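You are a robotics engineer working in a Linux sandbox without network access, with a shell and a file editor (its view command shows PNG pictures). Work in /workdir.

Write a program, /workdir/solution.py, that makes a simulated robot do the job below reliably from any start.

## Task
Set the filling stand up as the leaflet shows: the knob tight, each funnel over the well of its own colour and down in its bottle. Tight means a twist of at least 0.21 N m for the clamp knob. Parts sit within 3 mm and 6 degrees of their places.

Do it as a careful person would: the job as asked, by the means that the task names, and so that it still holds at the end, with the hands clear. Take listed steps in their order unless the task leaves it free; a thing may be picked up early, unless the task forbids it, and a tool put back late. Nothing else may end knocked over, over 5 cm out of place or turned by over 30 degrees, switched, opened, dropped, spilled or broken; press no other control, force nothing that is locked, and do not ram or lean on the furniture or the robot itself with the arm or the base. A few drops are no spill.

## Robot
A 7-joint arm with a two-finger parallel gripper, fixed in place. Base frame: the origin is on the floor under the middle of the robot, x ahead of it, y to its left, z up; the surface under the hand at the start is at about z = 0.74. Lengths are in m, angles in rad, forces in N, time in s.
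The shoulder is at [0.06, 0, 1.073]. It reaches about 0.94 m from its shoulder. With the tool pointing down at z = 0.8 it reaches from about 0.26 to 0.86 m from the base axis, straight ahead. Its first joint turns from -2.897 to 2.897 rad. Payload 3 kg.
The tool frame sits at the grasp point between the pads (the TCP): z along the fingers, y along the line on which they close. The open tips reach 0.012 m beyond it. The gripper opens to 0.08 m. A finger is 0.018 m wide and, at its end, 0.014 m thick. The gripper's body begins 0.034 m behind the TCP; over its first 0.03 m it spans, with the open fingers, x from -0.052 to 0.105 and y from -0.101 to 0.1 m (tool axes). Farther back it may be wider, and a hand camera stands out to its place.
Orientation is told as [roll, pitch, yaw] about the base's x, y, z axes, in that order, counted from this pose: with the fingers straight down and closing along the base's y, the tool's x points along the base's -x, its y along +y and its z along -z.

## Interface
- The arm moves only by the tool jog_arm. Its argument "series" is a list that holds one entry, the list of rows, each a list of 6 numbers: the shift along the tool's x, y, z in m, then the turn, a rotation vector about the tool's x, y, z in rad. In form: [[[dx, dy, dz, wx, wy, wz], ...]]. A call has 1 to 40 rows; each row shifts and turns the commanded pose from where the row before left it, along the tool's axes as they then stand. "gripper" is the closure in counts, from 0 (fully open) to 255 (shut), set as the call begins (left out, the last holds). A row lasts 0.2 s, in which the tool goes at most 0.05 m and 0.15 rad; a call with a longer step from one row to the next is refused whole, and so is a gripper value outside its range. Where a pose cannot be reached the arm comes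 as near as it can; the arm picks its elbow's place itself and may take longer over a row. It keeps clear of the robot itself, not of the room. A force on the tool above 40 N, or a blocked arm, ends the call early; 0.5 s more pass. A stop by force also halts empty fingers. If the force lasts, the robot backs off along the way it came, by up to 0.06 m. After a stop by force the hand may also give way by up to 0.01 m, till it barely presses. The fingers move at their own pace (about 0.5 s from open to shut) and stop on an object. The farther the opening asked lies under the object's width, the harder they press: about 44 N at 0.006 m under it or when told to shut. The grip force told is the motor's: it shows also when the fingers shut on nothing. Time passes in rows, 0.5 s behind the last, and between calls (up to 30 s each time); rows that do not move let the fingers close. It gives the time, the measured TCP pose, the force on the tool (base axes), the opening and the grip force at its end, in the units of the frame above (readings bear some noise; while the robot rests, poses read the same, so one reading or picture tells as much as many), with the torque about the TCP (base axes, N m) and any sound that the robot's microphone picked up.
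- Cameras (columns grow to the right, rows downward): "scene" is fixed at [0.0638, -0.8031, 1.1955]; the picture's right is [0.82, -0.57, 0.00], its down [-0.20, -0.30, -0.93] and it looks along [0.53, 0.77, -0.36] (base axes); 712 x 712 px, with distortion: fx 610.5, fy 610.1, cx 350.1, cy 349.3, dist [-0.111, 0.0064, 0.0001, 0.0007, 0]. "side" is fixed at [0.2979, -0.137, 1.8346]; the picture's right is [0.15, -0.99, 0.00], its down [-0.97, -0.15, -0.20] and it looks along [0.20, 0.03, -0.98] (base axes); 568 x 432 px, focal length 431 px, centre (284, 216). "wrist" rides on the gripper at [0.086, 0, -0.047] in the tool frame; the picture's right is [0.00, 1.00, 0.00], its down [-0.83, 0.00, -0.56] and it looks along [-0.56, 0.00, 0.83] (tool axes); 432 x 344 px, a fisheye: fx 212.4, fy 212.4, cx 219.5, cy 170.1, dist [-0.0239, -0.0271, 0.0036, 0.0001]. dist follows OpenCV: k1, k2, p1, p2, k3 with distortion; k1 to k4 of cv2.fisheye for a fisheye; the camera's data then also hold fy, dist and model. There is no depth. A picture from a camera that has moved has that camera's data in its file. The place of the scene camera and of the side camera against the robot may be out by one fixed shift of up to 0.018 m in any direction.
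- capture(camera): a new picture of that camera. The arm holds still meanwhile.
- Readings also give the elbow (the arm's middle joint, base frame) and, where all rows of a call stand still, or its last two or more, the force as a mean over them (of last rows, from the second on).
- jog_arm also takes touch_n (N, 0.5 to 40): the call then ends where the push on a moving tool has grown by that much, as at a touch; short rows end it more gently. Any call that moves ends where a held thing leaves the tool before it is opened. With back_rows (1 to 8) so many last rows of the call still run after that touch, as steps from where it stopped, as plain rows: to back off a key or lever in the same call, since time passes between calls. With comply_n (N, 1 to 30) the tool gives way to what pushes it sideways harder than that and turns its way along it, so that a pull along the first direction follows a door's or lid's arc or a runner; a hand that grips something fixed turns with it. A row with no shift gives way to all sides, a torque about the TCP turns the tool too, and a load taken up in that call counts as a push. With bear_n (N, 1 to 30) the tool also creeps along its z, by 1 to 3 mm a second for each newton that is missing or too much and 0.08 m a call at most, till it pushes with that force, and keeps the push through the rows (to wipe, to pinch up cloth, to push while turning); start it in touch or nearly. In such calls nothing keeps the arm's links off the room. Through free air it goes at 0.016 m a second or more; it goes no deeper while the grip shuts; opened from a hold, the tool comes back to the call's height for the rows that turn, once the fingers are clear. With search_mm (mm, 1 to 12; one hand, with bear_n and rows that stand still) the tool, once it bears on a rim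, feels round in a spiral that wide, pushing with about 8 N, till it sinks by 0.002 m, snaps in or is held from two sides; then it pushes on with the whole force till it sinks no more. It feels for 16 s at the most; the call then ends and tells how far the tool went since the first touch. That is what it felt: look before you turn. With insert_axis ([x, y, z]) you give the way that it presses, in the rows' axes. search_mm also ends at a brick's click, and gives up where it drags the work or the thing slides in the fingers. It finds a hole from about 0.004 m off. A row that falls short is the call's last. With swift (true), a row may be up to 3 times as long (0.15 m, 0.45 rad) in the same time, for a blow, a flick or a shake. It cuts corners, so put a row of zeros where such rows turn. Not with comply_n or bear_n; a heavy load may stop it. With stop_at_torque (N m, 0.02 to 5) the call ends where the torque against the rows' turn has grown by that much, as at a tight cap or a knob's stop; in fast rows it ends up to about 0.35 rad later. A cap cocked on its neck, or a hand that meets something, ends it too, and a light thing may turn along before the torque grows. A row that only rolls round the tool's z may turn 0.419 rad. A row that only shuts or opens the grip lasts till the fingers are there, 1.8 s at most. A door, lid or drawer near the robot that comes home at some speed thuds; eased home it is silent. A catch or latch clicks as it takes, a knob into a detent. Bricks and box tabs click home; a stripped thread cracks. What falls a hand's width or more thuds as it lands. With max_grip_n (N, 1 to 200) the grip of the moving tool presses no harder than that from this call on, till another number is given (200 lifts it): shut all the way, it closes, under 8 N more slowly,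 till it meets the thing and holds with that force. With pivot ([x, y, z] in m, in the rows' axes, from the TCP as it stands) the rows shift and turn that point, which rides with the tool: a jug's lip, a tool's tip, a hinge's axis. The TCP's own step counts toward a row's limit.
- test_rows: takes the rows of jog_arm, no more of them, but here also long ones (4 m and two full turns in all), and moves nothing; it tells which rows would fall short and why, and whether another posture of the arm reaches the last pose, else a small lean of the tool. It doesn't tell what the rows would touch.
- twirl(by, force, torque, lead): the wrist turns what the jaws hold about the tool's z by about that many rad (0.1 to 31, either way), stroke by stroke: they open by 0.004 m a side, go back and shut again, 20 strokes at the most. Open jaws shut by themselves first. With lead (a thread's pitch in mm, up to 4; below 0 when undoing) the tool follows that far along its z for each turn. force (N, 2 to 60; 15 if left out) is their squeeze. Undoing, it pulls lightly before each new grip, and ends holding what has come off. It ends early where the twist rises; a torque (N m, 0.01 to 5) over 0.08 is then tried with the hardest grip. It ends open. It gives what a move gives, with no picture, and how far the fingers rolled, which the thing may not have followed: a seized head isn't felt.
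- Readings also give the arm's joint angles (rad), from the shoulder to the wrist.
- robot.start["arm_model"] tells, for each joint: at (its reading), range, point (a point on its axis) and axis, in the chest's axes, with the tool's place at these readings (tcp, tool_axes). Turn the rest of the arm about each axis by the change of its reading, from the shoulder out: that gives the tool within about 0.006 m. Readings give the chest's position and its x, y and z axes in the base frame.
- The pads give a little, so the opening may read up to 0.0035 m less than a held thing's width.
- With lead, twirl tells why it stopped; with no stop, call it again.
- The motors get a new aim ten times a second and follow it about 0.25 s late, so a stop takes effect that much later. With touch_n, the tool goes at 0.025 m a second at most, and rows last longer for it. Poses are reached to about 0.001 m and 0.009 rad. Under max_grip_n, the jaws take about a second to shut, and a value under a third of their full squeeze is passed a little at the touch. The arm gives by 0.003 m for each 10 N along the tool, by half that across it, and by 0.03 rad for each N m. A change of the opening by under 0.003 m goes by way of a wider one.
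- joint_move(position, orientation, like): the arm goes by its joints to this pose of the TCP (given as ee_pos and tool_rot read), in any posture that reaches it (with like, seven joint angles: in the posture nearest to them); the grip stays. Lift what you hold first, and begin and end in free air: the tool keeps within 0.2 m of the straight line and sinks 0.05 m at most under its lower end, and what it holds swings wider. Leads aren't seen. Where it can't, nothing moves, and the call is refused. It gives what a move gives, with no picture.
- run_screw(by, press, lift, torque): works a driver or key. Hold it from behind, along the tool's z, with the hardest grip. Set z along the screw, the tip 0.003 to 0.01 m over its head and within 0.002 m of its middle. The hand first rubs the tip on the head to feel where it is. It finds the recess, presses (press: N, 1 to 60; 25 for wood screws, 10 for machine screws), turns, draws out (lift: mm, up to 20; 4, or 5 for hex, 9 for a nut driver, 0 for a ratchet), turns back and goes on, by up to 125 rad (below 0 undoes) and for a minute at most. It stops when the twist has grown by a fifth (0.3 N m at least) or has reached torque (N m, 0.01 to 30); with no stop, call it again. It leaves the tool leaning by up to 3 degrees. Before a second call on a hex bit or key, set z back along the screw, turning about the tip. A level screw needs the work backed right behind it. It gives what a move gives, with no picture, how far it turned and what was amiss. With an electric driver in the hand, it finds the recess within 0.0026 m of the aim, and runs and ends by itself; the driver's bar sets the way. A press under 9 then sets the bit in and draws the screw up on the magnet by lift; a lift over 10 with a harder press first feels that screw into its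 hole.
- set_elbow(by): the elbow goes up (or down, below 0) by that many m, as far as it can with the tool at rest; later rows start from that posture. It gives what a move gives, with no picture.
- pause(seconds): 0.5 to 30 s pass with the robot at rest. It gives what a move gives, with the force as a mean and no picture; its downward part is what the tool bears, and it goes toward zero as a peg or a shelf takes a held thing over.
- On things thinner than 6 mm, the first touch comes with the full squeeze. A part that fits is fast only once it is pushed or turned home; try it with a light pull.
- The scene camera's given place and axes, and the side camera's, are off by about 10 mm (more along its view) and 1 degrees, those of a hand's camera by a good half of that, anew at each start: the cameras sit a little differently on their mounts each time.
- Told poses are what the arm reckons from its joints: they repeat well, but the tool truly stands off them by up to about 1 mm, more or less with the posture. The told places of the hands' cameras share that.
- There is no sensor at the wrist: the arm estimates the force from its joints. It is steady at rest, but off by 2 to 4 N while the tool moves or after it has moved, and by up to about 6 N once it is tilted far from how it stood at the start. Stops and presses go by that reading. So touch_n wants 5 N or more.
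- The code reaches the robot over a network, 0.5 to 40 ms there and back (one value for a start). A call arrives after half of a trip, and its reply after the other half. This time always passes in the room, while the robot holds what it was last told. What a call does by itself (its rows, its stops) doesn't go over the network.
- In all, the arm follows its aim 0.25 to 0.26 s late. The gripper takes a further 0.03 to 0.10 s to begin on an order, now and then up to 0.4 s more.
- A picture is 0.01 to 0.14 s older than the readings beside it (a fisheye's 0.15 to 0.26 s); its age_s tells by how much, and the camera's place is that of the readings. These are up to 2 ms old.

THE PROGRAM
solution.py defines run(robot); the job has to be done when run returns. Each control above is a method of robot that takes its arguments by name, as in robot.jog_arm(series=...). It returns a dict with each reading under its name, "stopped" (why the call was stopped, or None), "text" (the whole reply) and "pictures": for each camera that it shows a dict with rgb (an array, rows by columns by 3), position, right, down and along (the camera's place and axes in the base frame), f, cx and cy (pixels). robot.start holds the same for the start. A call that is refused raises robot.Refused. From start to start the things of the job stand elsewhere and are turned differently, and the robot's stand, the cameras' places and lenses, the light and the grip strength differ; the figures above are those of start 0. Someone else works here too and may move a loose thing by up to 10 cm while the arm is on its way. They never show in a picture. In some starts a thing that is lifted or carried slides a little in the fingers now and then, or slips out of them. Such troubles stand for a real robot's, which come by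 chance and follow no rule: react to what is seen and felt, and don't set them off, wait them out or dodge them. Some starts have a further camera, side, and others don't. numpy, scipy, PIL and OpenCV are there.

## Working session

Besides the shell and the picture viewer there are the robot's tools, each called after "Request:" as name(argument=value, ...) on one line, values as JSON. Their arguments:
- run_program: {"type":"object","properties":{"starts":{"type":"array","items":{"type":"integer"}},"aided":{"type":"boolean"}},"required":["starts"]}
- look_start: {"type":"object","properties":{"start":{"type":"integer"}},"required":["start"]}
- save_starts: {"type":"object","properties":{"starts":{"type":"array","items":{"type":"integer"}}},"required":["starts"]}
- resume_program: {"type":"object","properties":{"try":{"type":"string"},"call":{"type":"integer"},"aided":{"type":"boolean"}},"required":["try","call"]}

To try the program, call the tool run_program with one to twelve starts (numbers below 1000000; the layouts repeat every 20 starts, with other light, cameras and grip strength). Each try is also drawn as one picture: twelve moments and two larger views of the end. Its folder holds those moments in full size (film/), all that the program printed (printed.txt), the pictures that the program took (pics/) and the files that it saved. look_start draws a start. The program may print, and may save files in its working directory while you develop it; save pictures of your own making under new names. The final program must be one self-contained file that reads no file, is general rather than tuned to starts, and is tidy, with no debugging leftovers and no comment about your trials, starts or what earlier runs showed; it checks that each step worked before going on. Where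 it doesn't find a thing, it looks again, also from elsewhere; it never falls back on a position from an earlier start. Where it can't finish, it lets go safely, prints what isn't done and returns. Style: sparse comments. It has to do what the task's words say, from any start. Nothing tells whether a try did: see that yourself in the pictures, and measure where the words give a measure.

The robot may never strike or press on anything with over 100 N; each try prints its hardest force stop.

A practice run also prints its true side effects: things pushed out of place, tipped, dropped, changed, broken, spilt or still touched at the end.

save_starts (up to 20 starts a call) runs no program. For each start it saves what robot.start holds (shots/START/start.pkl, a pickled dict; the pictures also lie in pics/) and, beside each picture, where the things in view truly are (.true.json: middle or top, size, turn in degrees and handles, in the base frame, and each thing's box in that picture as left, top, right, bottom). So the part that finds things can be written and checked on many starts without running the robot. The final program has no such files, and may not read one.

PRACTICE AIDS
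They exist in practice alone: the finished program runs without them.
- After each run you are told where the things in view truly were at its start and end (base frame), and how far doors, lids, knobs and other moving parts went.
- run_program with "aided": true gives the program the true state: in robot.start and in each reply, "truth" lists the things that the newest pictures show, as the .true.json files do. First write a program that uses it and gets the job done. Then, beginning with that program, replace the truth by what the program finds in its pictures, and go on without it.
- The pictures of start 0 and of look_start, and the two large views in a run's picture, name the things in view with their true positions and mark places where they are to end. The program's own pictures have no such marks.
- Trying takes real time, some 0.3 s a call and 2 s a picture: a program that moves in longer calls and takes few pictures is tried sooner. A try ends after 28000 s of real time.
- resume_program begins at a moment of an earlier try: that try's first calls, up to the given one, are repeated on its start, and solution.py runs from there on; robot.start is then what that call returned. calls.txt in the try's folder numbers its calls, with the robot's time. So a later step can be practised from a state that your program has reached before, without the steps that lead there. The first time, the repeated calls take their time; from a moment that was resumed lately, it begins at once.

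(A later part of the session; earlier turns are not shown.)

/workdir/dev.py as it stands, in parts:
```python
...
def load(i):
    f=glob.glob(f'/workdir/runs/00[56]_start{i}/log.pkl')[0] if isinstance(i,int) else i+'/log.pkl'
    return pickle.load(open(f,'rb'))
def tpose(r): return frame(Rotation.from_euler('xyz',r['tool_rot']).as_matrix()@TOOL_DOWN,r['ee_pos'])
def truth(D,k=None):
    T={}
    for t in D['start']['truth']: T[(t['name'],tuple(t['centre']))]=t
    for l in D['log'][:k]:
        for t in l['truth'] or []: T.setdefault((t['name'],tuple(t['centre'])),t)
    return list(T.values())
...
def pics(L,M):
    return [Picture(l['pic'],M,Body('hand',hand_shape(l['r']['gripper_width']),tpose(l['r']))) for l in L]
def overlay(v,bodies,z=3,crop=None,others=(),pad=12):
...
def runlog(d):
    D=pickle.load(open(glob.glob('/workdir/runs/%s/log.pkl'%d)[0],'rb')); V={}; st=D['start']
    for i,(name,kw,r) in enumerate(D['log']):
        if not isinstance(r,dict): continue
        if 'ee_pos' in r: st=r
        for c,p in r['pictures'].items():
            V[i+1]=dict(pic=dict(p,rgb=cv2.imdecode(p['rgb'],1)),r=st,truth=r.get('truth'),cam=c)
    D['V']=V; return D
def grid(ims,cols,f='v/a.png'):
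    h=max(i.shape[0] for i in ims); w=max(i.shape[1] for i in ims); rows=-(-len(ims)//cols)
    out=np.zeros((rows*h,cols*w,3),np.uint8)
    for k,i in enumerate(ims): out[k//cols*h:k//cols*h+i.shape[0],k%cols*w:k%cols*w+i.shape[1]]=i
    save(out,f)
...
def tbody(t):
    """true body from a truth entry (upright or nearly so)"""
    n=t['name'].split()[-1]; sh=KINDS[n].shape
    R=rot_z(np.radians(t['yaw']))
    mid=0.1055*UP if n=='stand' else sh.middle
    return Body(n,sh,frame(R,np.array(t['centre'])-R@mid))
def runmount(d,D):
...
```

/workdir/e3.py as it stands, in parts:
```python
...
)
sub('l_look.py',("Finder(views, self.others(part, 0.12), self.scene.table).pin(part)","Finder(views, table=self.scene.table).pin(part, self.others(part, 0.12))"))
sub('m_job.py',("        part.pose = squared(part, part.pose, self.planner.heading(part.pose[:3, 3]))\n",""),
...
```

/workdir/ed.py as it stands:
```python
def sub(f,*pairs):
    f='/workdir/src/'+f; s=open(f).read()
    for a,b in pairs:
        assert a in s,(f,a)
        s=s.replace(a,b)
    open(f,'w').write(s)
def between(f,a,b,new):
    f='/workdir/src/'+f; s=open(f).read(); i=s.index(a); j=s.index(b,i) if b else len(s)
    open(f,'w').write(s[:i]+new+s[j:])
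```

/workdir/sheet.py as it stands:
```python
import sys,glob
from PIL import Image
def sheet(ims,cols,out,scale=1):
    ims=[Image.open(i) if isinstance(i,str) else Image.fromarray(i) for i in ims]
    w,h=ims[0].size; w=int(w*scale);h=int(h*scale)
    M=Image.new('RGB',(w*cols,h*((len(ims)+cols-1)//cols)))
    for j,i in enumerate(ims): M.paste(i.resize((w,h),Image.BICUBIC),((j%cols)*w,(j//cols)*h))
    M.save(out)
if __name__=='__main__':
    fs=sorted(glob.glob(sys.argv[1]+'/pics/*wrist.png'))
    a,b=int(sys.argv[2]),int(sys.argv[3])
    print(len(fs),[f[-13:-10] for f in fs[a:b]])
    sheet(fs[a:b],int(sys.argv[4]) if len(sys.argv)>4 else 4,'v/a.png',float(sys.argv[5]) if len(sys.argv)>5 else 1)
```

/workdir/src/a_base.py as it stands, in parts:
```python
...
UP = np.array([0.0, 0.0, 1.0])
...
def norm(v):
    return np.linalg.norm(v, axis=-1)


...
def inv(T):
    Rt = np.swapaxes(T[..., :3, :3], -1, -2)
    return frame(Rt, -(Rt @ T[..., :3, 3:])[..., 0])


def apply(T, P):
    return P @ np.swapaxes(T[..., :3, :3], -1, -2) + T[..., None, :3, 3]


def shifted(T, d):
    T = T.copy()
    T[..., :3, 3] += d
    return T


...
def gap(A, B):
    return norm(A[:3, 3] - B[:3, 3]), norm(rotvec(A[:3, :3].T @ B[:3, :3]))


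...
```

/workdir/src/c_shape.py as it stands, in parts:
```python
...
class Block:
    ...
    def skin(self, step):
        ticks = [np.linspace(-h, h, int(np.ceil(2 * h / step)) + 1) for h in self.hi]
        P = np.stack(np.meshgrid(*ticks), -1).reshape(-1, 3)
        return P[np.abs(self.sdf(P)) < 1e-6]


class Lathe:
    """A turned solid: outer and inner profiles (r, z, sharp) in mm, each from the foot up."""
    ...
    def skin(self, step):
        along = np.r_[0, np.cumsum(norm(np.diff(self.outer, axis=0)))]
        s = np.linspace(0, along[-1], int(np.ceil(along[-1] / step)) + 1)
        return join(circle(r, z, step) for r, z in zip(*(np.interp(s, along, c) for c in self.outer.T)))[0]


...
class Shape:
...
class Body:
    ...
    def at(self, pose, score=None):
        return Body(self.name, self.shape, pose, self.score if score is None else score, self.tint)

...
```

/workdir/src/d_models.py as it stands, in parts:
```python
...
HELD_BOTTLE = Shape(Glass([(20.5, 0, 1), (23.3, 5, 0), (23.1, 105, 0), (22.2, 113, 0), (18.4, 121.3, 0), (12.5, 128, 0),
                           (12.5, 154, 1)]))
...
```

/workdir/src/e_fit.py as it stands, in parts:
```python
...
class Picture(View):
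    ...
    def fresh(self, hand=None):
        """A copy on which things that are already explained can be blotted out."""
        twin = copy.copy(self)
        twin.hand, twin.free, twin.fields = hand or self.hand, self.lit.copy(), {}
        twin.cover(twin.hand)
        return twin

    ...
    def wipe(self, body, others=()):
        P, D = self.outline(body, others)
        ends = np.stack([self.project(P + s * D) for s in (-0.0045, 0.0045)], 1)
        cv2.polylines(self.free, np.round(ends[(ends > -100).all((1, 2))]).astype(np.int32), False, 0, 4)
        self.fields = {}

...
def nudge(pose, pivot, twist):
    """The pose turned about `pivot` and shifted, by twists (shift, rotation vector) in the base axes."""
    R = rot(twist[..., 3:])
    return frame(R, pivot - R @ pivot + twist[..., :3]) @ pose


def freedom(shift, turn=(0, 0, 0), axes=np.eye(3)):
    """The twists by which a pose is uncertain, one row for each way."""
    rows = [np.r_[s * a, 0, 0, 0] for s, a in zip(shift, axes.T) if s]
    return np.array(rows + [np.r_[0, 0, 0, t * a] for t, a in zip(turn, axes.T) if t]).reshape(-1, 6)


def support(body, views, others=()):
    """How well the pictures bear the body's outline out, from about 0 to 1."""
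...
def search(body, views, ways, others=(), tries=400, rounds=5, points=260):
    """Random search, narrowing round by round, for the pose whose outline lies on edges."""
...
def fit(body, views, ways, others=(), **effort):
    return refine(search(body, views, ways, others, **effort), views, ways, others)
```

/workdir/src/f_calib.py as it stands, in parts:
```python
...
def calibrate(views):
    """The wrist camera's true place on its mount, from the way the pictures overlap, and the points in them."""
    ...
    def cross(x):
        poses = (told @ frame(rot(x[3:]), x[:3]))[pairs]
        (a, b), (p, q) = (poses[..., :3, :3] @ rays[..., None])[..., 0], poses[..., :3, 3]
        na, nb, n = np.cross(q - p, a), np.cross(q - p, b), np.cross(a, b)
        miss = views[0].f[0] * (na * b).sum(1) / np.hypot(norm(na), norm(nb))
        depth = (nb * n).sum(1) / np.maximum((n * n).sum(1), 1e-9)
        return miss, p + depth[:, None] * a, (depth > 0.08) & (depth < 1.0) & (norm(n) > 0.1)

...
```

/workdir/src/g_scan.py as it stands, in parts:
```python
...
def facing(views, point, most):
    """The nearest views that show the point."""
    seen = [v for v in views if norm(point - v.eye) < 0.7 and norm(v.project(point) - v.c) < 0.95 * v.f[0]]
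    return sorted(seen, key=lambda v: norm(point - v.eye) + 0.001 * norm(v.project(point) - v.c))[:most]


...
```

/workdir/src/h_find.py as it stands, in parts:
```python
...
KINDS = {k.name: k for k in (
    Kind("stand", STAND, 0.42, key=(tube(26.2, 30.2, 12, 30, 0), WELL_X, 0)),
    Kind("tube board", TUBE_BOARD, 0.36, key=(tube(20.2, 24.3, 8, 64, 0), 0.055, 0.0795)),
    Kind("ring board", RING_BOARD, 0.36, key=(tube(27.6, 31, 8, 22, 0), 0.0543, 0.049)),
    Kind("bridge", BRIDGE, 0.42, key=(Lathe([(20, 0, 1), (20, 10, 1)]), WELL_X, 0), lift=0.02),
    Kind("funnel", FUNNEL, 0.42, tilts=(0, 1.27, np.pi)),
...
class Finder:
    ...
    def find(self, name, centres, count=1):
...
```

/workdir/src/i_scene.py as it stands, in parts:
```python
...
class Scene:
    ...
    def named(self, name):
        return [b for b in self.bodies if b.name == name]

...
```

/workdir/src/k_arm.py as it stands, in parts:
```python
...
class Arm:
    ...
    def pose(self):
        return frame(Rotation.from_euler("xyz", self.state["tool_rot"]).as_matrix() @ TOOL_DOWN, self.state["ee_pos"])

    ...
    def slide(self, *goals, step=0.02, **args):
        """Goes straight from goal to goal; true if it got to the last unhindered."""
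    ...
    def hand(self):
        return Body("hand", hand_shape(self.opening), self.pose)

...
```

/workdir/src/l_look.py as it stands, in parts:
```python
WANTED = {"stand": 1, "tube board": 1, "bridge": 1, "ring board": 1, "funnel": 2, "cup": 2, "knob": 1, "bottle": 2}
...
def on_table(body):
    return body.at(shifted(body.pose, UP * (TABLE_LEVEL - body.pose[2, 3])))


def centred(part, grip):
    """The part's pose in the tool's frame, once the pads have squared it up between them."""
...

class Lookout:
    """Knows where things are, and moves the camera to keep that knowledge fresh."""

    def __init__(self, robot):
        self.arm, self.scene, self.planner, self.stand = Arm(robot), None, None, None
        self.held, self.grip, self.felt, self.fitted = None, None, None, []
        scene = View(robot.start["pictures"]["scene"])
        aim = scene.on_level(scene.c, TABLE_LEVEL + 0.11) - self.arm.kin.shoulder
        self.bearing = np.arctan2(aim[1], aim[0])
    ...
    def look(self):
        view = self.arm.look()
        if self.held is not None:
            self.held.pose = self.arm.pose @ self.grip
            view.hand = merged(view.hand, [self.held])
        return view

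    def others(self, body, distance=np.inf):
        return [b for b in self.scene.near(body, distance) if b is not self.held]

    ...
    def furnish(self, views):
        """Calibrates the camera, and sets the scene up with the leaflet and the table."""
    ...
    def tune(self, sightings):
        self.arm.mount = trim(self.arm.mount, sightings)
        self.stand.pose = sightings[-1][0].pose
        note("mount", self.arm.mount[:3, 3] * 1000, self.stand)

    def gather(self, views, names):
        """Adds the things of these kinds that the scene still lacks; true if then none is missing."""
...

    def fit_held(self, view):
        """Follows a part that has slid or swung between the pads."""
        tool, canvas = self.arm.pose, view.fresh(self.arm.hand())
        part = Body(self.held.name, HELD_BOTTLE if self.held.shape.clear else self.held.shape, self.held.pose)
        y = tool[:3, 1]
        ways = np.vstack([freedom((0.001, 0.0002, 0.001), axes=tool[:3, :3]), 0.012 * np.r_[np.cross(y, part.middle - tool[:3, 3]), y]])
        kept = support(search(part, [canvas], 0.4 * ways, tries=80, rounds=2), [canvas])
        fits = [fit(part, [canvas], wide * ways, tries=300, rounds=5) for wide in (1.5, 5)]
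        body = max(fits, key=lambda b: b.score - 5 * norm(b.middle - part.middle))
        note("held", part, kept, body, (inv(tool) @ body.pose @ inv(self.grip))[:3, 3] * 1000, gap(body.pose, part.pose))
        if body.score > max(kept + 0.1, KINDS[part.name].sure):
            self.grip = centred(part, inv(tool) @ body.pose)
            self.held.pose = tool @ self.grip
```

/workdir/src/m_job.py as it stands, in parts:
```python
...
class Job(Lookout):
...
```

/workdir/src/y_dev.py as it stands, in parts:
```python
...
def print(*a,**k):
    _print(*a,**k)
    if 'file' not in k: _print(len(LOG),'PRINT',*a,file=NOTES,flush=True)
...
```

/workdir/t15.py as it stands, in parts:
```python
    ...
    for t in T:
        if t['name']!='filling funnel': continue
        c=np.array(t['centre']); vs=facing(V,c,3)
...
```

View /workdir/v/a.png

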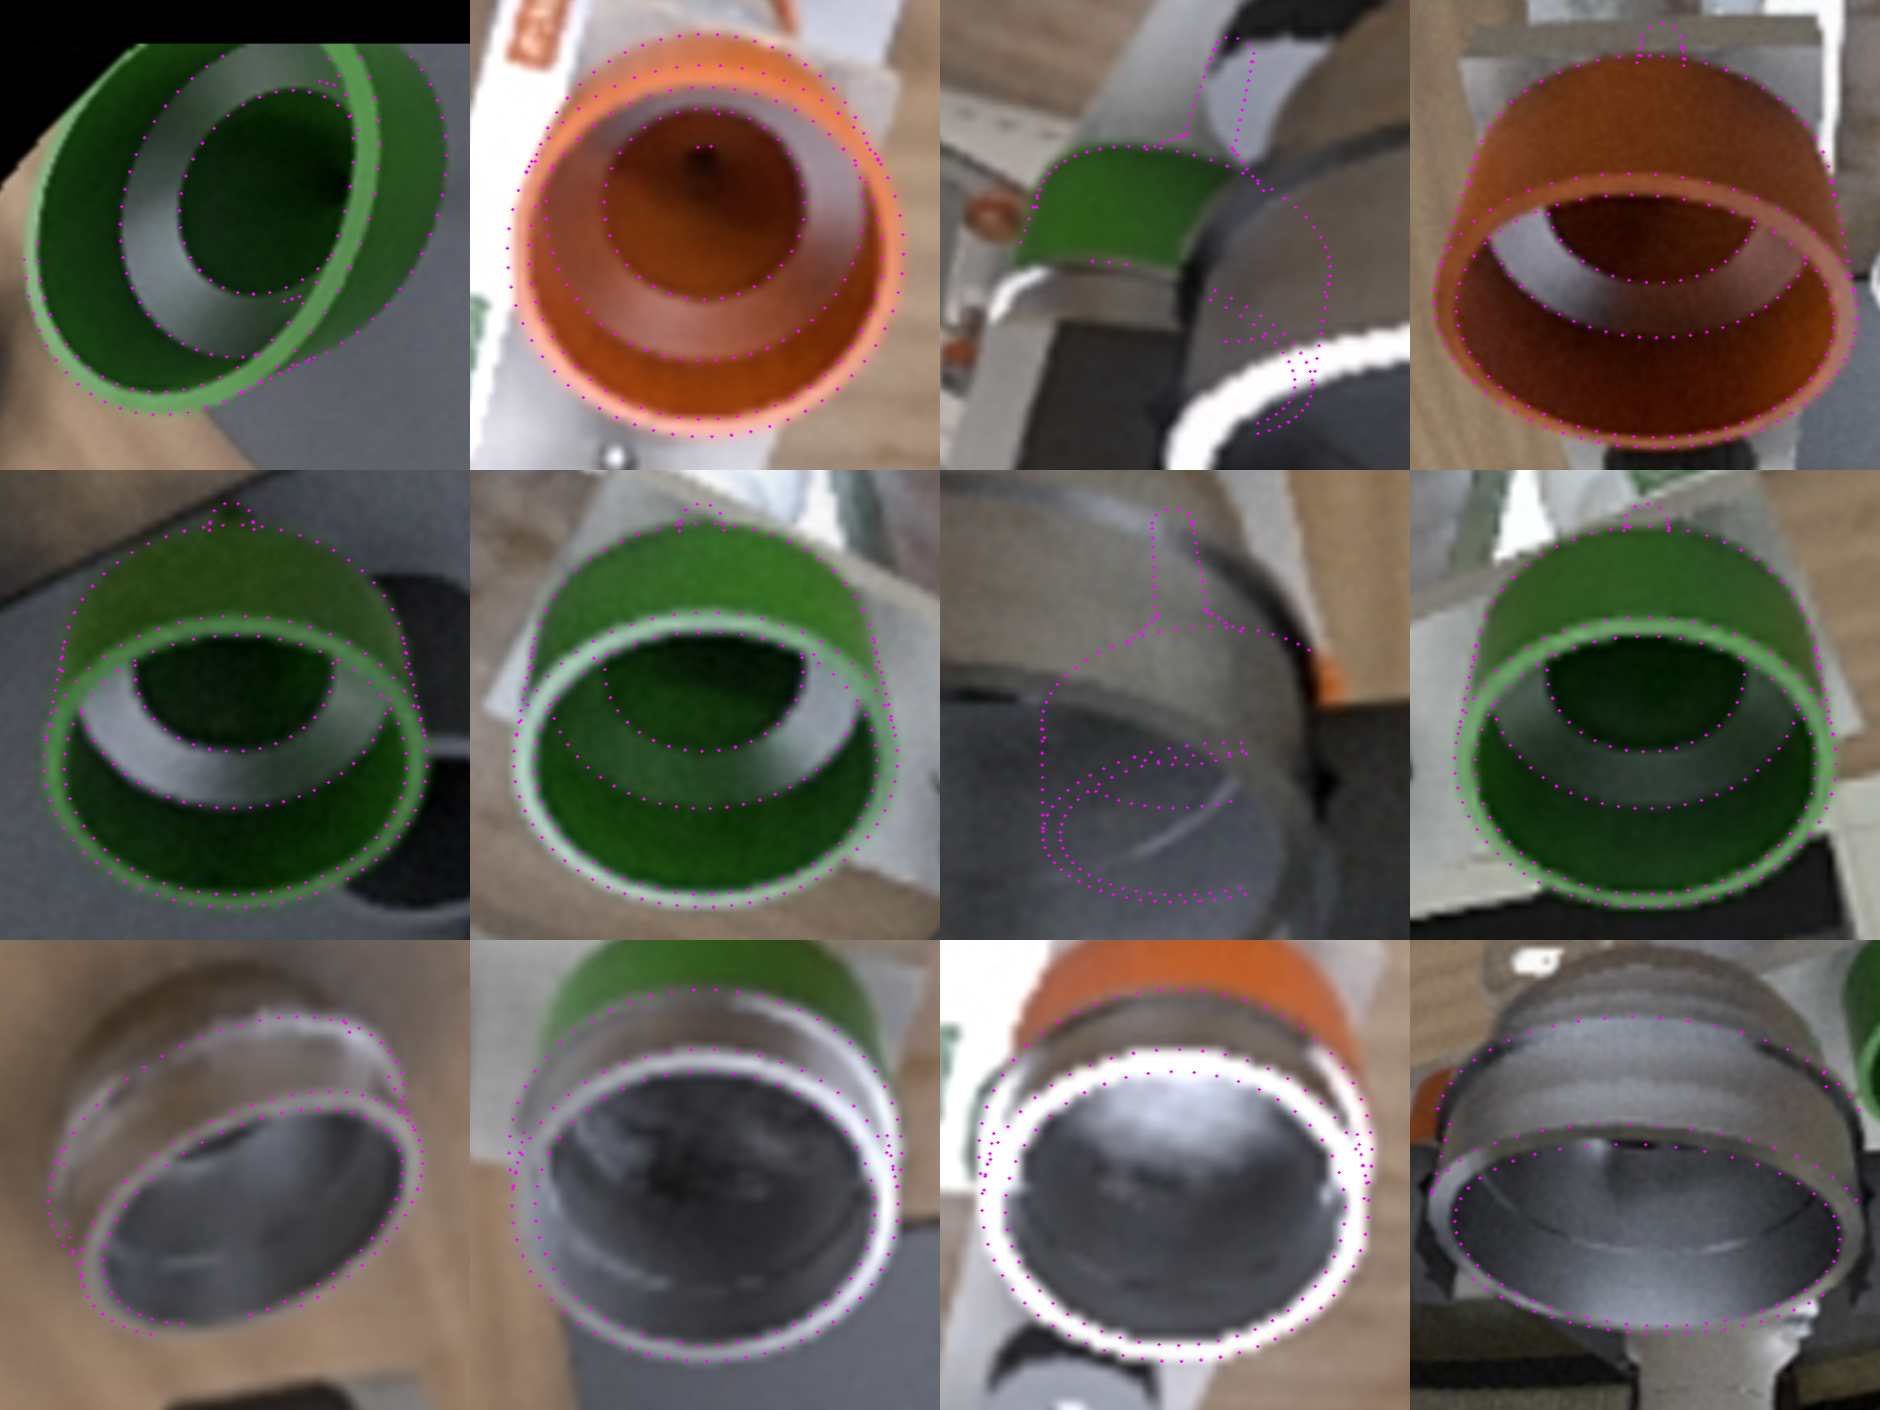

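```bash
cd /workdir && export OMP_NUM_THREADS=1 OPENBLAS_NUM_THREADS=1 && python3 - <<'E'
from ed import *
between('d_models.py','FUNNEL =','KNOB =','''FUNNEL = Shape(Lathe([(4.5, 0, 1), (5.4, 28.5, 0), (18.6, 44.4, 0), (18.6, 54, 0), (28.9, 54, 1), (28.9, 80, 1)],
                     [(3, 0, 0), (4, 31, 0), (16.6, 46, 0), (16.6, 53.8, 1), (25.8, 58.7, 1), (25.8, 80, 1)]))
CUP = Shape(Lathe([(18, 0, 0), (24.8, 6, 0), (24.8, 19, 0), (29.2, 19, 0), (29.2, 20.3, 1), (27.2, 20.3, 0), (27.2, 33.3, 1)],
                  [(0, 0, 0), (0, 3, 0), (22, 3, 0), (23.8, 33.3, 1)]))
''')
E
cat > t39.py <<'E'
from dev import *
ims=[]
for i in (1,2,14,19):
    D=load(i); L=[l for l in D['log'] if l.get('pic') is not None]
    T=[t for t in truth(D) if t['name']=='filling funnel' and t['tilt']>20]
    print(i,T)
    vs=pics(L[:14],np.eye(4)); M,_=calibrate(vs)
    vs=pics(L,M)
    t=T[0]; near=facing(vs,np.array(t['centre']),3)
    f=Finder(vs).find('funnel',np.array([t['centre']]),1)
    print([(b.score,b.middle-t['centre'],np.degrees(np.arccos(b.pose[2,2])),apply(b.pose,b.shape.skin(0.002))[:,2].min()) for b in f])
    ims+=[overlay(v,f,z=3,crop=400) for v in near]
grid(ims,4)
E
python3 t39.py
```

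```text
1 [{'name': 'filling funnel', 'centre': [0.82, -0.391, 0.762], 'size': [0.055, 0.058, 0.08], 'yaw': 71.0, 'tilt': 71, 'foot_top_z': [0.712, 0.812]}]
[(np.float64(0.5009255387645338), array([-0.0017,  0.0006,  0.0013]), np.float64(70.99650084428936), np.float64(0.7406114685988988))]
2 [{'name': 'filling funnel', 'centre': [0.861, 0.245, 0.763], 'size': [0.055, 0.058, 0.08], 'yaw': -150.0, 'tilt': 75, 'foot_top_z': [0.714, 0.811]}]
[(np.float64(0.5629159528174592), array([-0.0007, -0.0005,  0.0005]), np.float64(74.49352522367435), np.float64(0.7394888764604377))]
14 [{'name': 'filling funnel', 'centre': [0.818, 0.132, 0.763], 'size': [0.055, 0.058, 0.08], 'yaw': -160.0, 'tilt': 75, 'foot_top_z': [0.714, 0.811]}]
[(np.float64(0.6083461310768509), array([ 0.0004,  0.0006, -0.0012]), np.float64(75.0437831997256), np.float64(0.7375497757896421))]
19 [{'name': 'filling funnel', 'centre': [0.888, 0.335, 0.762], 'size': [0.055, 0.058, 0.08], 'yaw': -49.0, 'tilt': 73, 'foot_top_z': [0.713, 0.812]}]
[]Traceback (most recent call last):
  File "/workdir/t39.py", line 12, in <module>
    ims+=[overlay(v,f,z=3,crop=400) for v in near]
          ~~~~~~~^^^^^^^^^^^^^^^^^^
  File "/workdir/dev.py", line 36, in overlay
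    U=np.concatenate(U)
ValueError: need at least one array to concatenate
```

View /workdir/v/a.png

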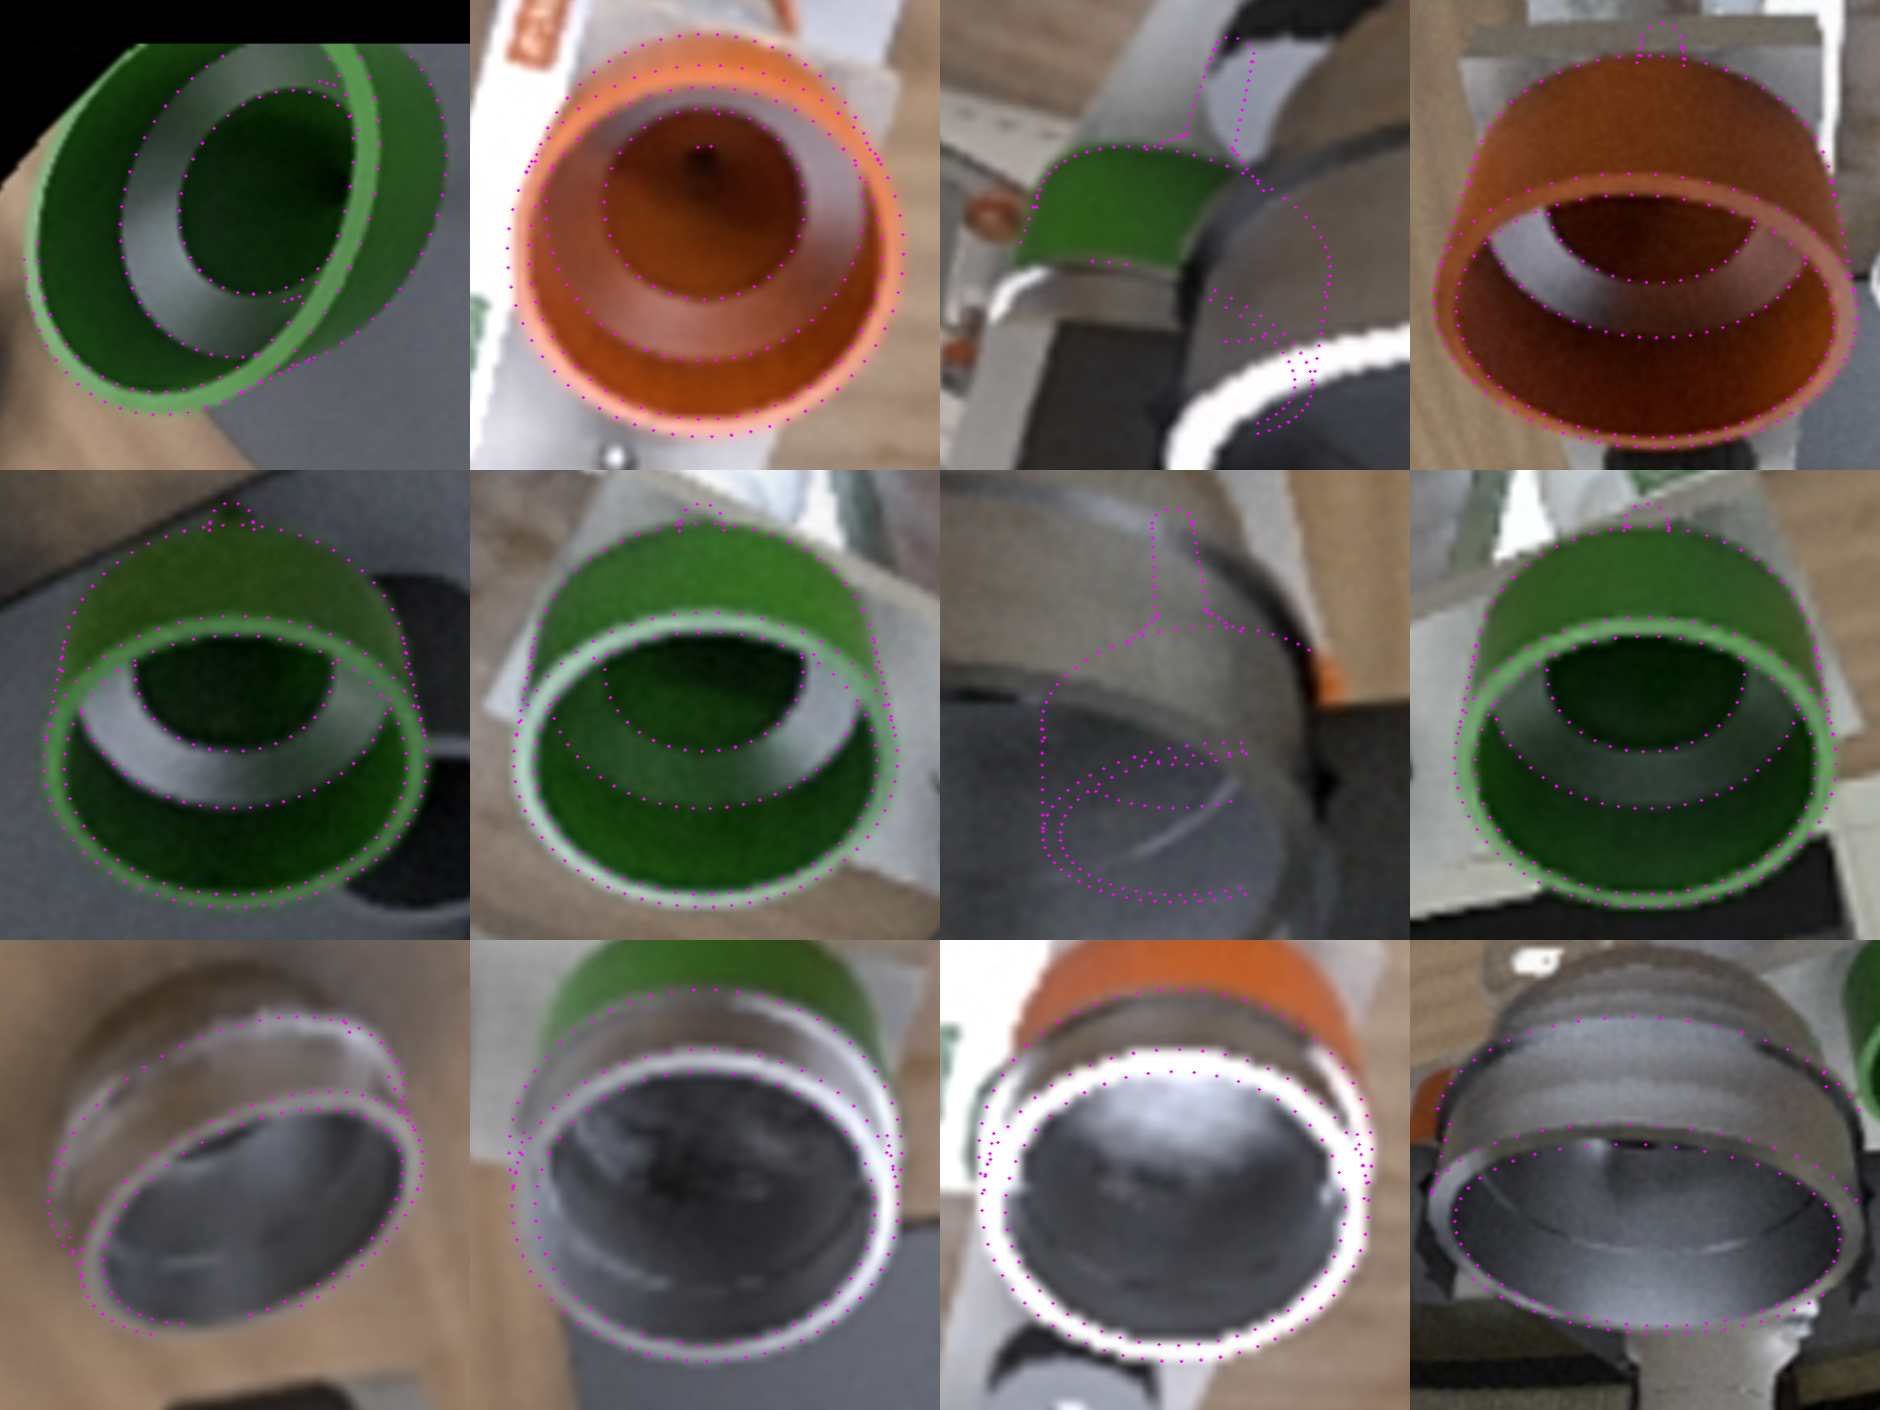

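```bash
cd /workdir && export OMP_NUM_THREADS=1 OPENBLAS_NUM_THREADS=1 && cat t9.py | head -50; cat t16.py | head -60; python3 - <<'E'
from dev import *
for i in (0,3,19):
    D=load(i); print(i,len(D['log']),[k for k in D['log'][0]], D.keys())
E
```

```text
from t8 import *
from t20 import bodies
for i in map(int,sys.argv[1:]):
    T,V,cs=survey(i)
    M=trim(C[i][0],[b for b in bodies(load(i)) if b.name in('stand','bridge')],V)
    K,tb=known(i)
    F=Finder(V,0.74,K); cs=spread_over(tb,0.094,0.1); out=[]; t=time.time()
    for name,n in (('bottle',2),):
        f=F.find(name,cs,n); rest=[b.score for b in F.pool if all(norm(b.middle-x.middle)>0.05 for x in f)]
        out.append(' | '.join(report(b,T) for b in f)+(' MISSING' if len(f)<n else '')+' (%.2f)'%max(rest+[0]))
    print(i,'%.0fs'%(time.time()-t),'; '.join(out),flush=True)
from t8 import *
SEATS={'bottle':[frame(None,(s*WELL_X,0,PLATE)) for s in (-1,1)],'bridge':[frame(None,(0,0,0.187))],'knob':[frame(None,(0,0,0.2047))],
 'funnel':[frame(None,(s*WELL_X,0,0.1465)) for s in (-1,1)],'cup':[frame(None,(s*WELL_X,0,0.2075)) for s in (-1,1)]}
def world(i):
    try: return pickle.load(open(f'v/world{i}.pkl','rb'))
    except Exception: pass
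    T,V,cs=survey(i,13); K,tb=known(i); K=[b for b in K if b.name!='knob']
    F=Finder(V,0.74,K); cs=spread_over(tb,0.094,0.1); F.find('knob',cs); F.find('bottle',cs,2)
    out=[(b.name,b.pose,b.tint) for b in F.known if b.name!='bottle']
    for t in [t for t in T if t['name']=='open bottle']:
        c=np.array(t['centre'])
        if t['tilt']==0: out.append(('bottle',frame(None,c-UP*0.077),0))
        else:
            b=min([b for b in F.known if b.name=='bottle'],key=lambda b:norm(b.middle-c)); ax=b.pose[:3,2]*(1 if norm(b.middle-c)<0.02 else -1)
            ax[2]=np.cos(np.radians(t['tilt'])); ax=unit(ax); out.append(('bottle',axis_frame(ax,c-ax*0.077+UP*0.0005),0))
    for k,(n,p,c) in enumerate(out):
        if n in('funnel','cup','knob'):
            sh=KINDS[n].shape; m=apply(p,sh.middle[None])[0]; t=min(T,key=lambda t:norm(np.array(t['centre'])-m))
            R=np.eye(3) if t['tilt']==0 else p[:3,:3]; out[k]=(n,frame(R,np.array(t['centre'])-R@sh.middle+UP*0.0004),c)
    pickle.dump(out,open(f'v/world{i}.pkl','wb')); return out
def build(i):
    kin=Kinematics(load(i)['start']); tb=known(i)[1]; sc=Scene(tb,kin.shoulder)
    sc.bodies=[Body(n,LEAFLET if n=='leaflet' else KINDS[n].shape,p,0.7,c) for n,p,c in world(i)]
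    sc.bodies.append(Body('prop',PROP,sc.named('leaflet')[0].pose))
    return kin,sc,Planner(kin,sc)
def desc(c,pk):
    G=pk.grasp
    return '%.1f(%.1f l%d g%d h%d o%d e%.2f)'%(c,pk.cost,np.degrees(np.arccos(min(1,-pk.tool[2,2]))),np.degrees(np.arccos(min(1,-G[2,2]))),G[2,3]*1000,(pk.opening-pk.width)*1000,pk.q[3])
if __name__=='__main__':
  for i in map(int,sys.argv[1:]):
    kin,sc,pl=build(i); st=sc.named('stand')[0]; fix=[st]; t=time.time(); s=''
    for name in ('bottle','bridge','knob','funnel','cup'):
        seats=list(SEATS[name])
        for part in sorted(sc.named(name),key=lambda b:b.pose[2,2]):
            my=seats if name!='funnel' else [SEATS[name][int(part.tint>0)]]
            goals=[Goal(st.pose@S,max(0.06,0.235-S[2,3]),fix) for S in my]
            c,pk,g=pl.transfer(part,part.pose,goals); n=goals.index(g) if g else 0
            if c>0.8: s+=' %s:%s'%(name[:3],desc(c,pk) if pk else 'NONE')
            if c>3:
                c,pk,g=pl.staging(part,goals); s+='->'+(desc(c,pk) if pk else 'NONE')
            part.pose=st.pose@my[n]; fix.append(part)
            if name=='knob': part.pose=shifted(part.pose,-0.0077*UP)
            if name!='funnel': seats.pop(n)
    print(i,'%.0fs'%(time.time()-t),s,flush=True)
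0 14 ['pic', 'cam', 'r', 'truth', 'tag'] dict_keys(['start', 'log'])
3 14 ['pic', 'cam', 'r', 'truth', 'tag'] dict_keys(['start', 'log'])
19 14 ['pic', 'cam', 'r', 'truth', 'tag'] dict_keys(['start', 'log'])
```

```bash
cd /workdir && export OMP_NUM_THREADS=1 OPENBLAS_NUM_THREADS=1 && cat > t40.py <<'E'
from dev import *
class R0:
    def __init__(s,start): s.start=start
def offline(i):
    D=load(i); L=[l for l in D['log'] if l.get('pic') is not None and l['cam']=='wrist']
    job=Job(R0(D['start'])); views=pics(L,np.eye(4))
    job.furnish(views); job.gather(views,['stand']); job.stand=job.scene.named('stand')[0]
    job.tune([(on_table(job.stand),views)]); job.gather(views,WANTED)
    return D,job,views
def report(job,T):
    s=''
    for n,c in WANTED.items():
        B=job.scene.named(n)
        if len(B)<c: s+=' MISSING-'+n
        for b in B:
            TT=[t for t in T if t['name'].split()[-1]==n.split()[-1]]
            if not TT: s+=' %s %.2f'%(n[:3],b.score); continue
            mid=b.middle if n!='stand' else b.pose[:3,3]+0.1055*UP
            t=min(TT,key=lambda t:norm(np.array(t['centre'])-mid)); e=norm(np.array(t['centre'])-mid)*1000
            tl=np.degrees(np.arccos(b.pose[2,2].clip(-1,1)))
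            s+=' %s %.2f'%(n[:3],b.score)+('(%.0fmm!)'%e if e>5 else '')+('(t%d/%d!)'%(tl,t['tilt']) if abs(tl-t['tilt'])>10 else '')
    return s
if __name__=='__main__':
    for i in map(int,sys.argv[1:]):
        t=time.time(); D,job,views=offline(i)
        print(i,'%.0fs'%(time.time()-t),report(job,truth(D)),flush=True)
E
(python3 t40.py 0 1 2 3 4 5 6 7 8 9 > v/o1.txt 2>&1 &  python3 t40.py 10 11 12 13 14 15 16 17 18 19 > v/o2.txt 2>&1; wait); cat v/o1.txt v/o2.txt
```

```text
0 18s  sta 0.80 tub 0.65 bri 0.85 rin 0.65 fun 0.82 fun 0.76 cup 0.68 cup 0.68 kno 0.68 bot 0.69 bot 0.61
1 25s  sta 0.79 tub 0.73 bri 0.85 rin 0.64 fun 0.82 fun 0.55 cup 0.82 cup 0.71 kno 0.65 bot 0.59 bot 0.69
2 22s  sta 0.76 tub 0.68 bri 0.84 rin 0.63 fun 0.66 fun 0.51 cup 0.82 cup 0.78 kno 0.87 bot 0.74 bot 0.67
3 23s  sta 0.47 tub 0.66 bri 0.81 rin 0.42 fun 0.69 fun 0.68 cup 0.80 cup 0.77 kno 0.71 bot 0.59 bot 0.30(196mm!)
4 21s  sta 0.75 tub 0.68 bri 0.84 rin 0.54 fun 0.71 fun 0.68 cup 0.76 cup 0.63(6mm!) kno 0.68 bot 0.70 bot 0.58
5 19s  sta 0.77 tub 0.75 bri 0.86 rin 0.66 fun 0.77 fun 0.72 cup 0.80 cup 0.67 kno 0.61 bot 0.62 bot 0.60
6 24s  sta 0.78 tub 0.42 bri 0.85 rin 0.59 fun 0.57 fun 0.47 cup 0.77 cup 0.65 kno 0.93 bot 0.59 bot 0.56
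7 25s  sta 0.50 tub 0.73 bri 0.84 rin 0.64 fun 0.75 fun 0.73 cup 0.79 cup 0.69 kno 0.68 bot 0.54 bot 0.63(5mm!)
8 24s  sta 0.77 tub 0.72 bri 0.85 rin 0.52 fun 0.76 fun 0.72 cup 0.79 cup 0.78 kno 0.62 bot 0.57 bot 0.38
9 35s  sta 0.78 tub 0.71 bri 0.82 rin 0.62 fun 0.74 fun 0.73 cup 0.74 cup 0.69(5mm!) kno 0.82 bot 0.44 bot 0.54
10 17s  sta 0.81 tub 0.68 bri 0.84 rin 0.60 fun 0.77 fun 0.64 cup 0.79 cup 0.74 kno 0.93 bot 0.68 bot 0.48
11 23s  sta 0.78 tub 0.72 bri 0.86 rin 0.61 fun 0.79 fun 0.68 cup 0.73 cup 0.68 kno 0.57 bot 0.61 bot 0.54
12 22s  sta 0.76 tub 0.63 bri 0.83 rin 0.52 fun 0.65 fun 0.64 cup 0.75 cup 0.66 kno 0.80 bot 0.50 bot 0.45
13 22s  sta 0.79 tub 0.71 bri 0.86 rin 0.63 fun 0.73 fun 0.70 cup 0.78 cup 0.76 kno 0.69 bot 0.60 bot 0.71
14 24s  sta 0.78 tub 0.69 bri 0.82 rin 0.63 fun 0.71 fun 0.61 cup 0.78 cup 0.62 kno 0.67 bot 0.60 bot 0.40
15 26s  sta 0.78 tub 0.73 bri 0.85 rin 0.66 fun 0.76 fun 0.72 cup 0.82 cup 0.75 kno 0.61 bot 0.74 bot 0.71
16 29s  sta 0.75 tub 0.68 bri 0.84 rin 0.59 fun 0.62 fun 0.47 cup 0.74 cup 0.62 kno 0.69 bot 0.47 bot 0.55
17 24s  sta 0.79 tub 0.68 bri 0.85 rin 0.67 fun 0.77 fun 0.70 cup 0.71 cup 0.63 kno 0.82 MISSING-bottle bot 0.68
18 20s  sta 0.81 tub 0.67 bri 0.85 rin 0.62 fun 0.72 fun 0.72 cup 0.78 cup 0.77 kno 0.65 bot 0.54 bot 0.49
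19 58s  sta 0.78 tub 0.69 bri 0.85 rin 0.61 MISSING-funnel fun 0.73 cup 0.76 cup 0.51 kno 0.86 bot 0.65 bot 0.53
```

```bash
cd /workdir && export OMP_NUM_THREADS=1 OPENBLAS_NUM_THREADS=1 && python3 - <<'E'
from ed import *
between('l_look.py','    def fit_held(self, view):',None,'''    def in_hand(self, view):
        """The picture in the tool's frame, without the edges of the things behind the held part."""
        canvas = view.fresh(self.arm.hand())
        for body in self.others(self.held, 0.25):
            canvas.wipe(body, [self.held])
        canvas.pose = self.arm.told_camera @ self.arm.mount
        canvas.eye, canvas.hand = canvas.pose[:3, 3], canvas.hand.at(np.eye(4))
        return canvas

    def fit_held(self, view):
        """Follows a part that has slid or swung between the pads, if a second picture bears that out."""
        arm, canvases = self.arm, [self.in_hand(view)]
        if slid(self.held.at(self.grip), canvases) is None:
            return
        tool = arm.pose
        arm.slide(shifted(tool, 0.025 * UP), touch_n=9)
        canvases.append(self.in_hand(self.look()))
        arm.slide(tool, touch_n=9)
        grip = slid(self.held.at(self.grip), canvases)
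        self.grip = self.grip if grip is None else grip
        self.held.pose = arm.pose @ self.grip
''')
sub('l_look.py',('''class Lookout:''','''def slid(part, canvases):
    """The held part's pose in the tool's frame, if the pictures clearly show another than the supposed one."""
    part, y = Body(part.name, HELD_BOTTLE if part.shape.clear else part.shape, part.pose), np.array([0, 1.0, 0])
    ways = np.vstack([freedom((0.001, 0.0002, 0.001)), 0.012 * np.r_[np.cross(y, part.middle), y]])
    kept = search(part, canvases, 0.4 * ways, tries=80, rounds=2)
    fits = [fit(part, canvases, wide * ways, tries=300, rounds=5) for wide in (1.5, 5)]
    body = max(fits, key=lambda b: b.score - 5 * norm(b.middle - part.middle))
    gain = min(support(body, [v]) - support(kept, [v]) for v in canvases)
    note("held", part.name, support(kept, canvases), body.score, gain, (body.middle - part.middle) * 1000, gap(body.pose, part.pose))
    return centred(part, body.pose) if gain > 0.1 and body.score > KINDS[part.name].sure else None


class Lookout:'''))
E
cat > t41.py <<'E'
from dev import *
import builtins
runs=['014_start*','015_start9','016_start5','016_start6','016_start0','016_start9']
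runs=[os.path.basename(d) for r in runs for d in glob.glob('runs/'+r) if os.path.exists(d+'/log.pkl')]
LAST=[]
def note(*a): LAST[:]=a
import dev; dev.note=note
def pairs():
    for d in runs:
        D=runlog(d); V=D['V']; M=runmount(d,D); prev=None
        for k in sorted(V):
            r=V[k]['r']; T=tpose(r); cur=None
            if r['finger_force']>5 and V[k]['truth']:
                ts=[t for t in V[k]['truth'] if t['name'].split()[-1] in('bottle','bridge','knob','funnel','cup') and t['tilt']<1 and norm(T[:3,3]-t['centre'])<(0.09 if 'bottle' in t['name'] else 0.06 if 'bridge' in t['name'] else 0.035)]
                if ts:
                    t=min(ts,key=lambda t:norm(T[:3,3]-t['centre'])); b=tbody(t); v=pics([V[k]],M)[0]; c=v.fresh()
                    for o in V[k]['truth']:
                        if o is not t and o['tilt']<1 and o['name'].split()[-1] in('stand','bottle','bridge','knob','funnel','cup'): c.wipe(tbody(o),[b])
                    c.pose=inv(T)@c.pose; c.eye=c.pose[:3,3]; c.hand=c.hand.at(np.eye(4))
                    cur=(b.at(inv(T)@b.pose),c,T)
                    if prev and prev[0].name==b.name and norm(prev[2][:3,3]-T[:3,3])<0.06: yield d,k,prev,cur
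            prev=cur
def tipgap(A,B):
    tip=np.array([[0,0,0.]]); return norm(apply(A,tip)-apply(B,tip))[0]*1000,np.degrees(np.arccos(np.clip(A[:3,2]@B[:3,2],-1,1)))
if __name__=='__main__':
    rng=np.random.default_rng(1)
    for d,k,a,b in pairs():
        true=centred(b[0],b[0].pose); cs=[a[1],b[1]]
        s='%s %d %s:'%(d,k,b[0].name)
        for c in ([a[1]],[b[1]],cs):
            g=slid(b[0].at(true),c); s+=' %.2f/%.2f/%.2f%s'%(LAST[2],LAST[3],LAST[4],'' if g is None else '!(%.1f %.1f)'%tipgap(g,true))
        s+=' |'
        for mm,deg in ((3,0),(0,4),(6,6)):
            u=rng.uniform(0,6.28); w=nudge(true,np.zeros(3),np.r_[mm*1e-3*np.cos(u),0,mm*1e-3*np.sin(u),0,np.radians(deg)*rng.choice([-1,1]),0])
            g=slid(b[0].at(w),cs); s+=' %.2f'%LAST[4]+(' MISS(%.1f %.1f)'%tipgap(w,true) if g is None else '(%.1f %.1f)'%tipgap(g,true))
        print(s,flush=True)
E
time python3 t41.py
```

```text
014_start5 280 bottle: 0.37/0.36/-0.01 0.35/0.35/-0.00 0.37/0.36/-0.01 | -0.00 MISS(3.0 0.0) 0.25(0.6 0.4) 0.10(3.3 1.6)
014_start5 314 bottle: 0.33/0.38/0.05 0.34/0.36/0.02 0.34/0.36/-0.00 | 0.06 MISS(3.0 0.0) 0.19(1.7 0.4) 0.24(1.8 0.3)
014_start5 317 bottle: 0.33/0.36/0.03 0.20/0.30/0.10!(2.9 0.0) 0.28/0.33/0.03 | -0.00 MISS(3.0 0.0) 0.09 MISS(10.0 4.0) 0.22(2.5 0.5)
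014_start5 501 bottle: 0.41/0.46/0.05 0.39/0.47/0.08 0.42/0.48/0.04 | 0.05 MISS(3.0 0.0) 0.36(1.2 1.0) 0.40(2.4 0.3)
015_start9 163 bottle: 0.35/0.35/-0.00 0.34/0.35/0.01 0.33/0.38/0.03 | 0.19(1.2 0.0) 0.20(2.0 0.7) 0.23(2.2 0.3)
015_start9 209 bottle: 0.23/0.30/0.08 0.15/0.29/0.14!(0.6 0.7) 0.18/0.31/0.07 | 0.06 MISS(3.0 0.0) 0.20(0.6 0.6) 0.09 MISS(9.3 6.0)
015_start9 255 bridge: 0.65/0.68/0.03 0.66/0.69/0.03 0.66/0.69/0.03 | 0.04 MISS(3.0 0.0) 0.37(0.3 0.6) 0.50(0.3 0.6)
015_start9 304 knob: 0.52/0.53/0.01 0.52/0.55/0.04 0.57/0.57/0.00 | 0.07 MISS(3.0 0.0) 0.02 MISS(1.1 4.0) 0.05 MISS(7.5 6.0)
016_start5 92 bottle: 0.38/0.39/0.01 0.33/0.37/0.04 0.37/0.39/0.01 | 0.06 MISS(3.0 0.0) 0.22(0.2 0.5) 0.21(0.7 0.3)
016_start5 198 bottle: 0.40/0.41/0.01 0.32/0.35/0.03 0.36/0.39/0.03 | 0.04 MISS(3.0 0.0) 0.13(2.7 1.0) 0.17(1.7 0.1)
016_start5 245 bridge: 0.67/0.79/0.12!(0.4 0.1) 0.79/0.82/0.03 0.75/0.81/0.01 | 0.28(0.4 0.1) 0.50(0.4 0.1) 0.59(0.4 0.1)
016_start5 292 knob: 0.59/0.59/-0.00 0.58/0.56/-0.02 0.62/0.61/-0.03 | 0.54(1.2 0.5) 0.06 MISS(1.0 4.0) 0.54(2.4 1.1)
016_start5 485 cup: 0.58/0.59/0.00 0.60/0.61/0.01 0.60/0.61/-0.01 | 0.17(1.3 0.2) 0.17(1.4 0.0) 0.25(1.3 0.2)
016_start5 547 cup: 0.67/0.70/0.03 0.67/0.67/-0.01 0.69/0.69/-0.01 | -0.01 MISS(3.0 0.0) 0.09 MISS(2.4 4.0) 0.56(8.3 2.8)
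016_start6 89 bottle: 0.27/0.39/0.13!(0.5 0.3) 0.20/0.33/0.13!(1.2 0.8) 0.24/0.38/0.13!(0.6 0.3) | 0.19(0.9 0.1) 0.23(0.9 0.6) 0.30(0.6 0.2)
016_start6 136 bottle: 0.32/0.34/0.02 0.25/0.31/0.06 0.30/0.33/0.02 | 0.02 MISS(3.0 0.0) 0.15(1.8 0.2) 0.25(1.8 0.1)
016_start6 186 bridge: 0.56/0.72/0.15!(0.5 0.0) 0.61/0.72/0.11!(0.4 0.1) 0.59/0.72/0.11!(0.4 0.0) | 0.25(0.4 0.0) 0.44(0.4 0.0) 0.54(0.4 0.0)
016_start6 249 knob: 0.71/0.72/0.01 0.67/0.71/0.04 0.74/0.76/0.01 | 0.01 MISS(3.0 0.0) 0.03 MISS(1.2 4.0) 0.40(3.0 0.2)
016_start6 356 funnel: 0.70/0.70/-0.00 0.70/0.69/-0.01 0.72/0.72/-0.01 | 0.05 MISS(3.0 0.0) 0.11(0.6 0.6) 0.45(0.2 0.6)
016_start6 385 funnel: 0.64/0.64/0.00 0.66/0.66/0.00 0.67/0.67/0.00 | 0.09 MISS(3.0 0.0) 0.17(0.6 0.1) 0.27(0.6 0.1)
016_start6 388 funnel: 0.66/0.66/-0.00 0.65/0.66/0.00 0.67/0.68/-0.00 | 0.42(0.5 0.0) 0.16(0.5 0.0) 0.23(0.5 0.0)
016_start6 419 funnel: 0.63/0.63/-0.00 0.67/0.68/0.01 0.67/0.67/-0.00 | -0.00 MISS(3.0 0.0) 0.17(0.8 0.4) 0.28(0.7 0.3)
016_start6 422 funnel: 0.68/0.68/-0.00 0.66/0.66/-0.00 0.69/0.69/-0.00 | 0.25(0.4 0.1) 0.09 MISS(4.6 4.0) 0.42(0.4 0.1)
016_start6 456 funnel: 0.65/0.65/0.00 0.65/0.66/0.00 0.67/0.67/0.00 | 0.16(0.9 0.1) 0.08 MISS(4.5 4.0) 0.53(0.4 0.4)
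016_start6 533 funnel: 0.67/0.68/0.01 0.66/0.67/0.01 0.68/0.69/0.00 | 0.13(0.7 0.5) 0.25(0.8 0.4) 0.52(0.7 0.7)
016_start6 536 funnel: 0.66/0.67/0.00 0.64/0.64/0.01 0.67/0.67/-0.00 | 0.18(0.3 0.1) 0.08 MISS(4.6 4.0) 0.24(0.3 0.1)
016_start0 89 bottle: 0.41/0.47/0.06 0.33/0.41/0.08 0.38/0.46/0.07 | 0.10 MISS(3.0 0.0) 0.22(2.6 1.2) 0.39(2.6 1.2)
016_start0 134 bottle: 0.40/0.42/0.03 0.27/0.32/0.05 0.35/0.40/0.03 | 0.01 MISS(3.0 0.0) 0.20(1.3 1.5) 0.25(1.3 1.6)
016_start0 180 bridge: 0.70/0.69/-0.00 0.73/0.73/0.00 0.72/0.72/-0.00 | 0.26(0.8 0.3) 0.40(0.8 0.3) 0.09 MISS(5.8 6.0)
016_start0 329 funnel: 0.77/0.76/-0.01 0.75/0.75/-0.00 0.78/0.78/-0.01 | 0.07 MISS(3.0 0.0) 0.08 MISS(4.6 4.0) 0.38(2.3 1.3)
016_start0 388 funnel: 0.62/0.63/0.01 0.62/0.63/0.02 0.64/0.65/0.01 | 0.06 MISS(3.0 0.0) 0.09 MISS(4.6 4.0) 0.50(1.3 0.4)
016_start9 92 bottle: 0.35/0.34/-0.01 0.32/0.34/0.02 0.28/0.30/0.00 | 0.00 MISS(3.0 0.0) 0.17(0.8 0.6) 0.26(3.8 0.8)
016_start9 137 bottle: 0.24/0.27/0.04 0.14/0.16/0.02 0.20/0.23/0.02 | 0.11(2.7 0.5) 0.07 MISS(9.9 4.0) 0.10 MISS(16.9 6.0)
016_start9 185 bridge: 0.67/0.68/0.01 0.67/0.68/0.01 0.68/0.68/-0.01 | 0.16(0.9 0.3) 0.24(0.9 0.2) 0.51(0.9 0.2)
016_start9 234 knob: 0.67/0.67/-0.00 0.62/0.64/0.02 0.70/0.71/0.00 | 0.08 MISS(3.0 0.0) 0.07 MISS(1.2 4.0) 0.56(0.9 0.5)
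real	1m16.580s
user	1m7.204s
sys	0m0.614s
```

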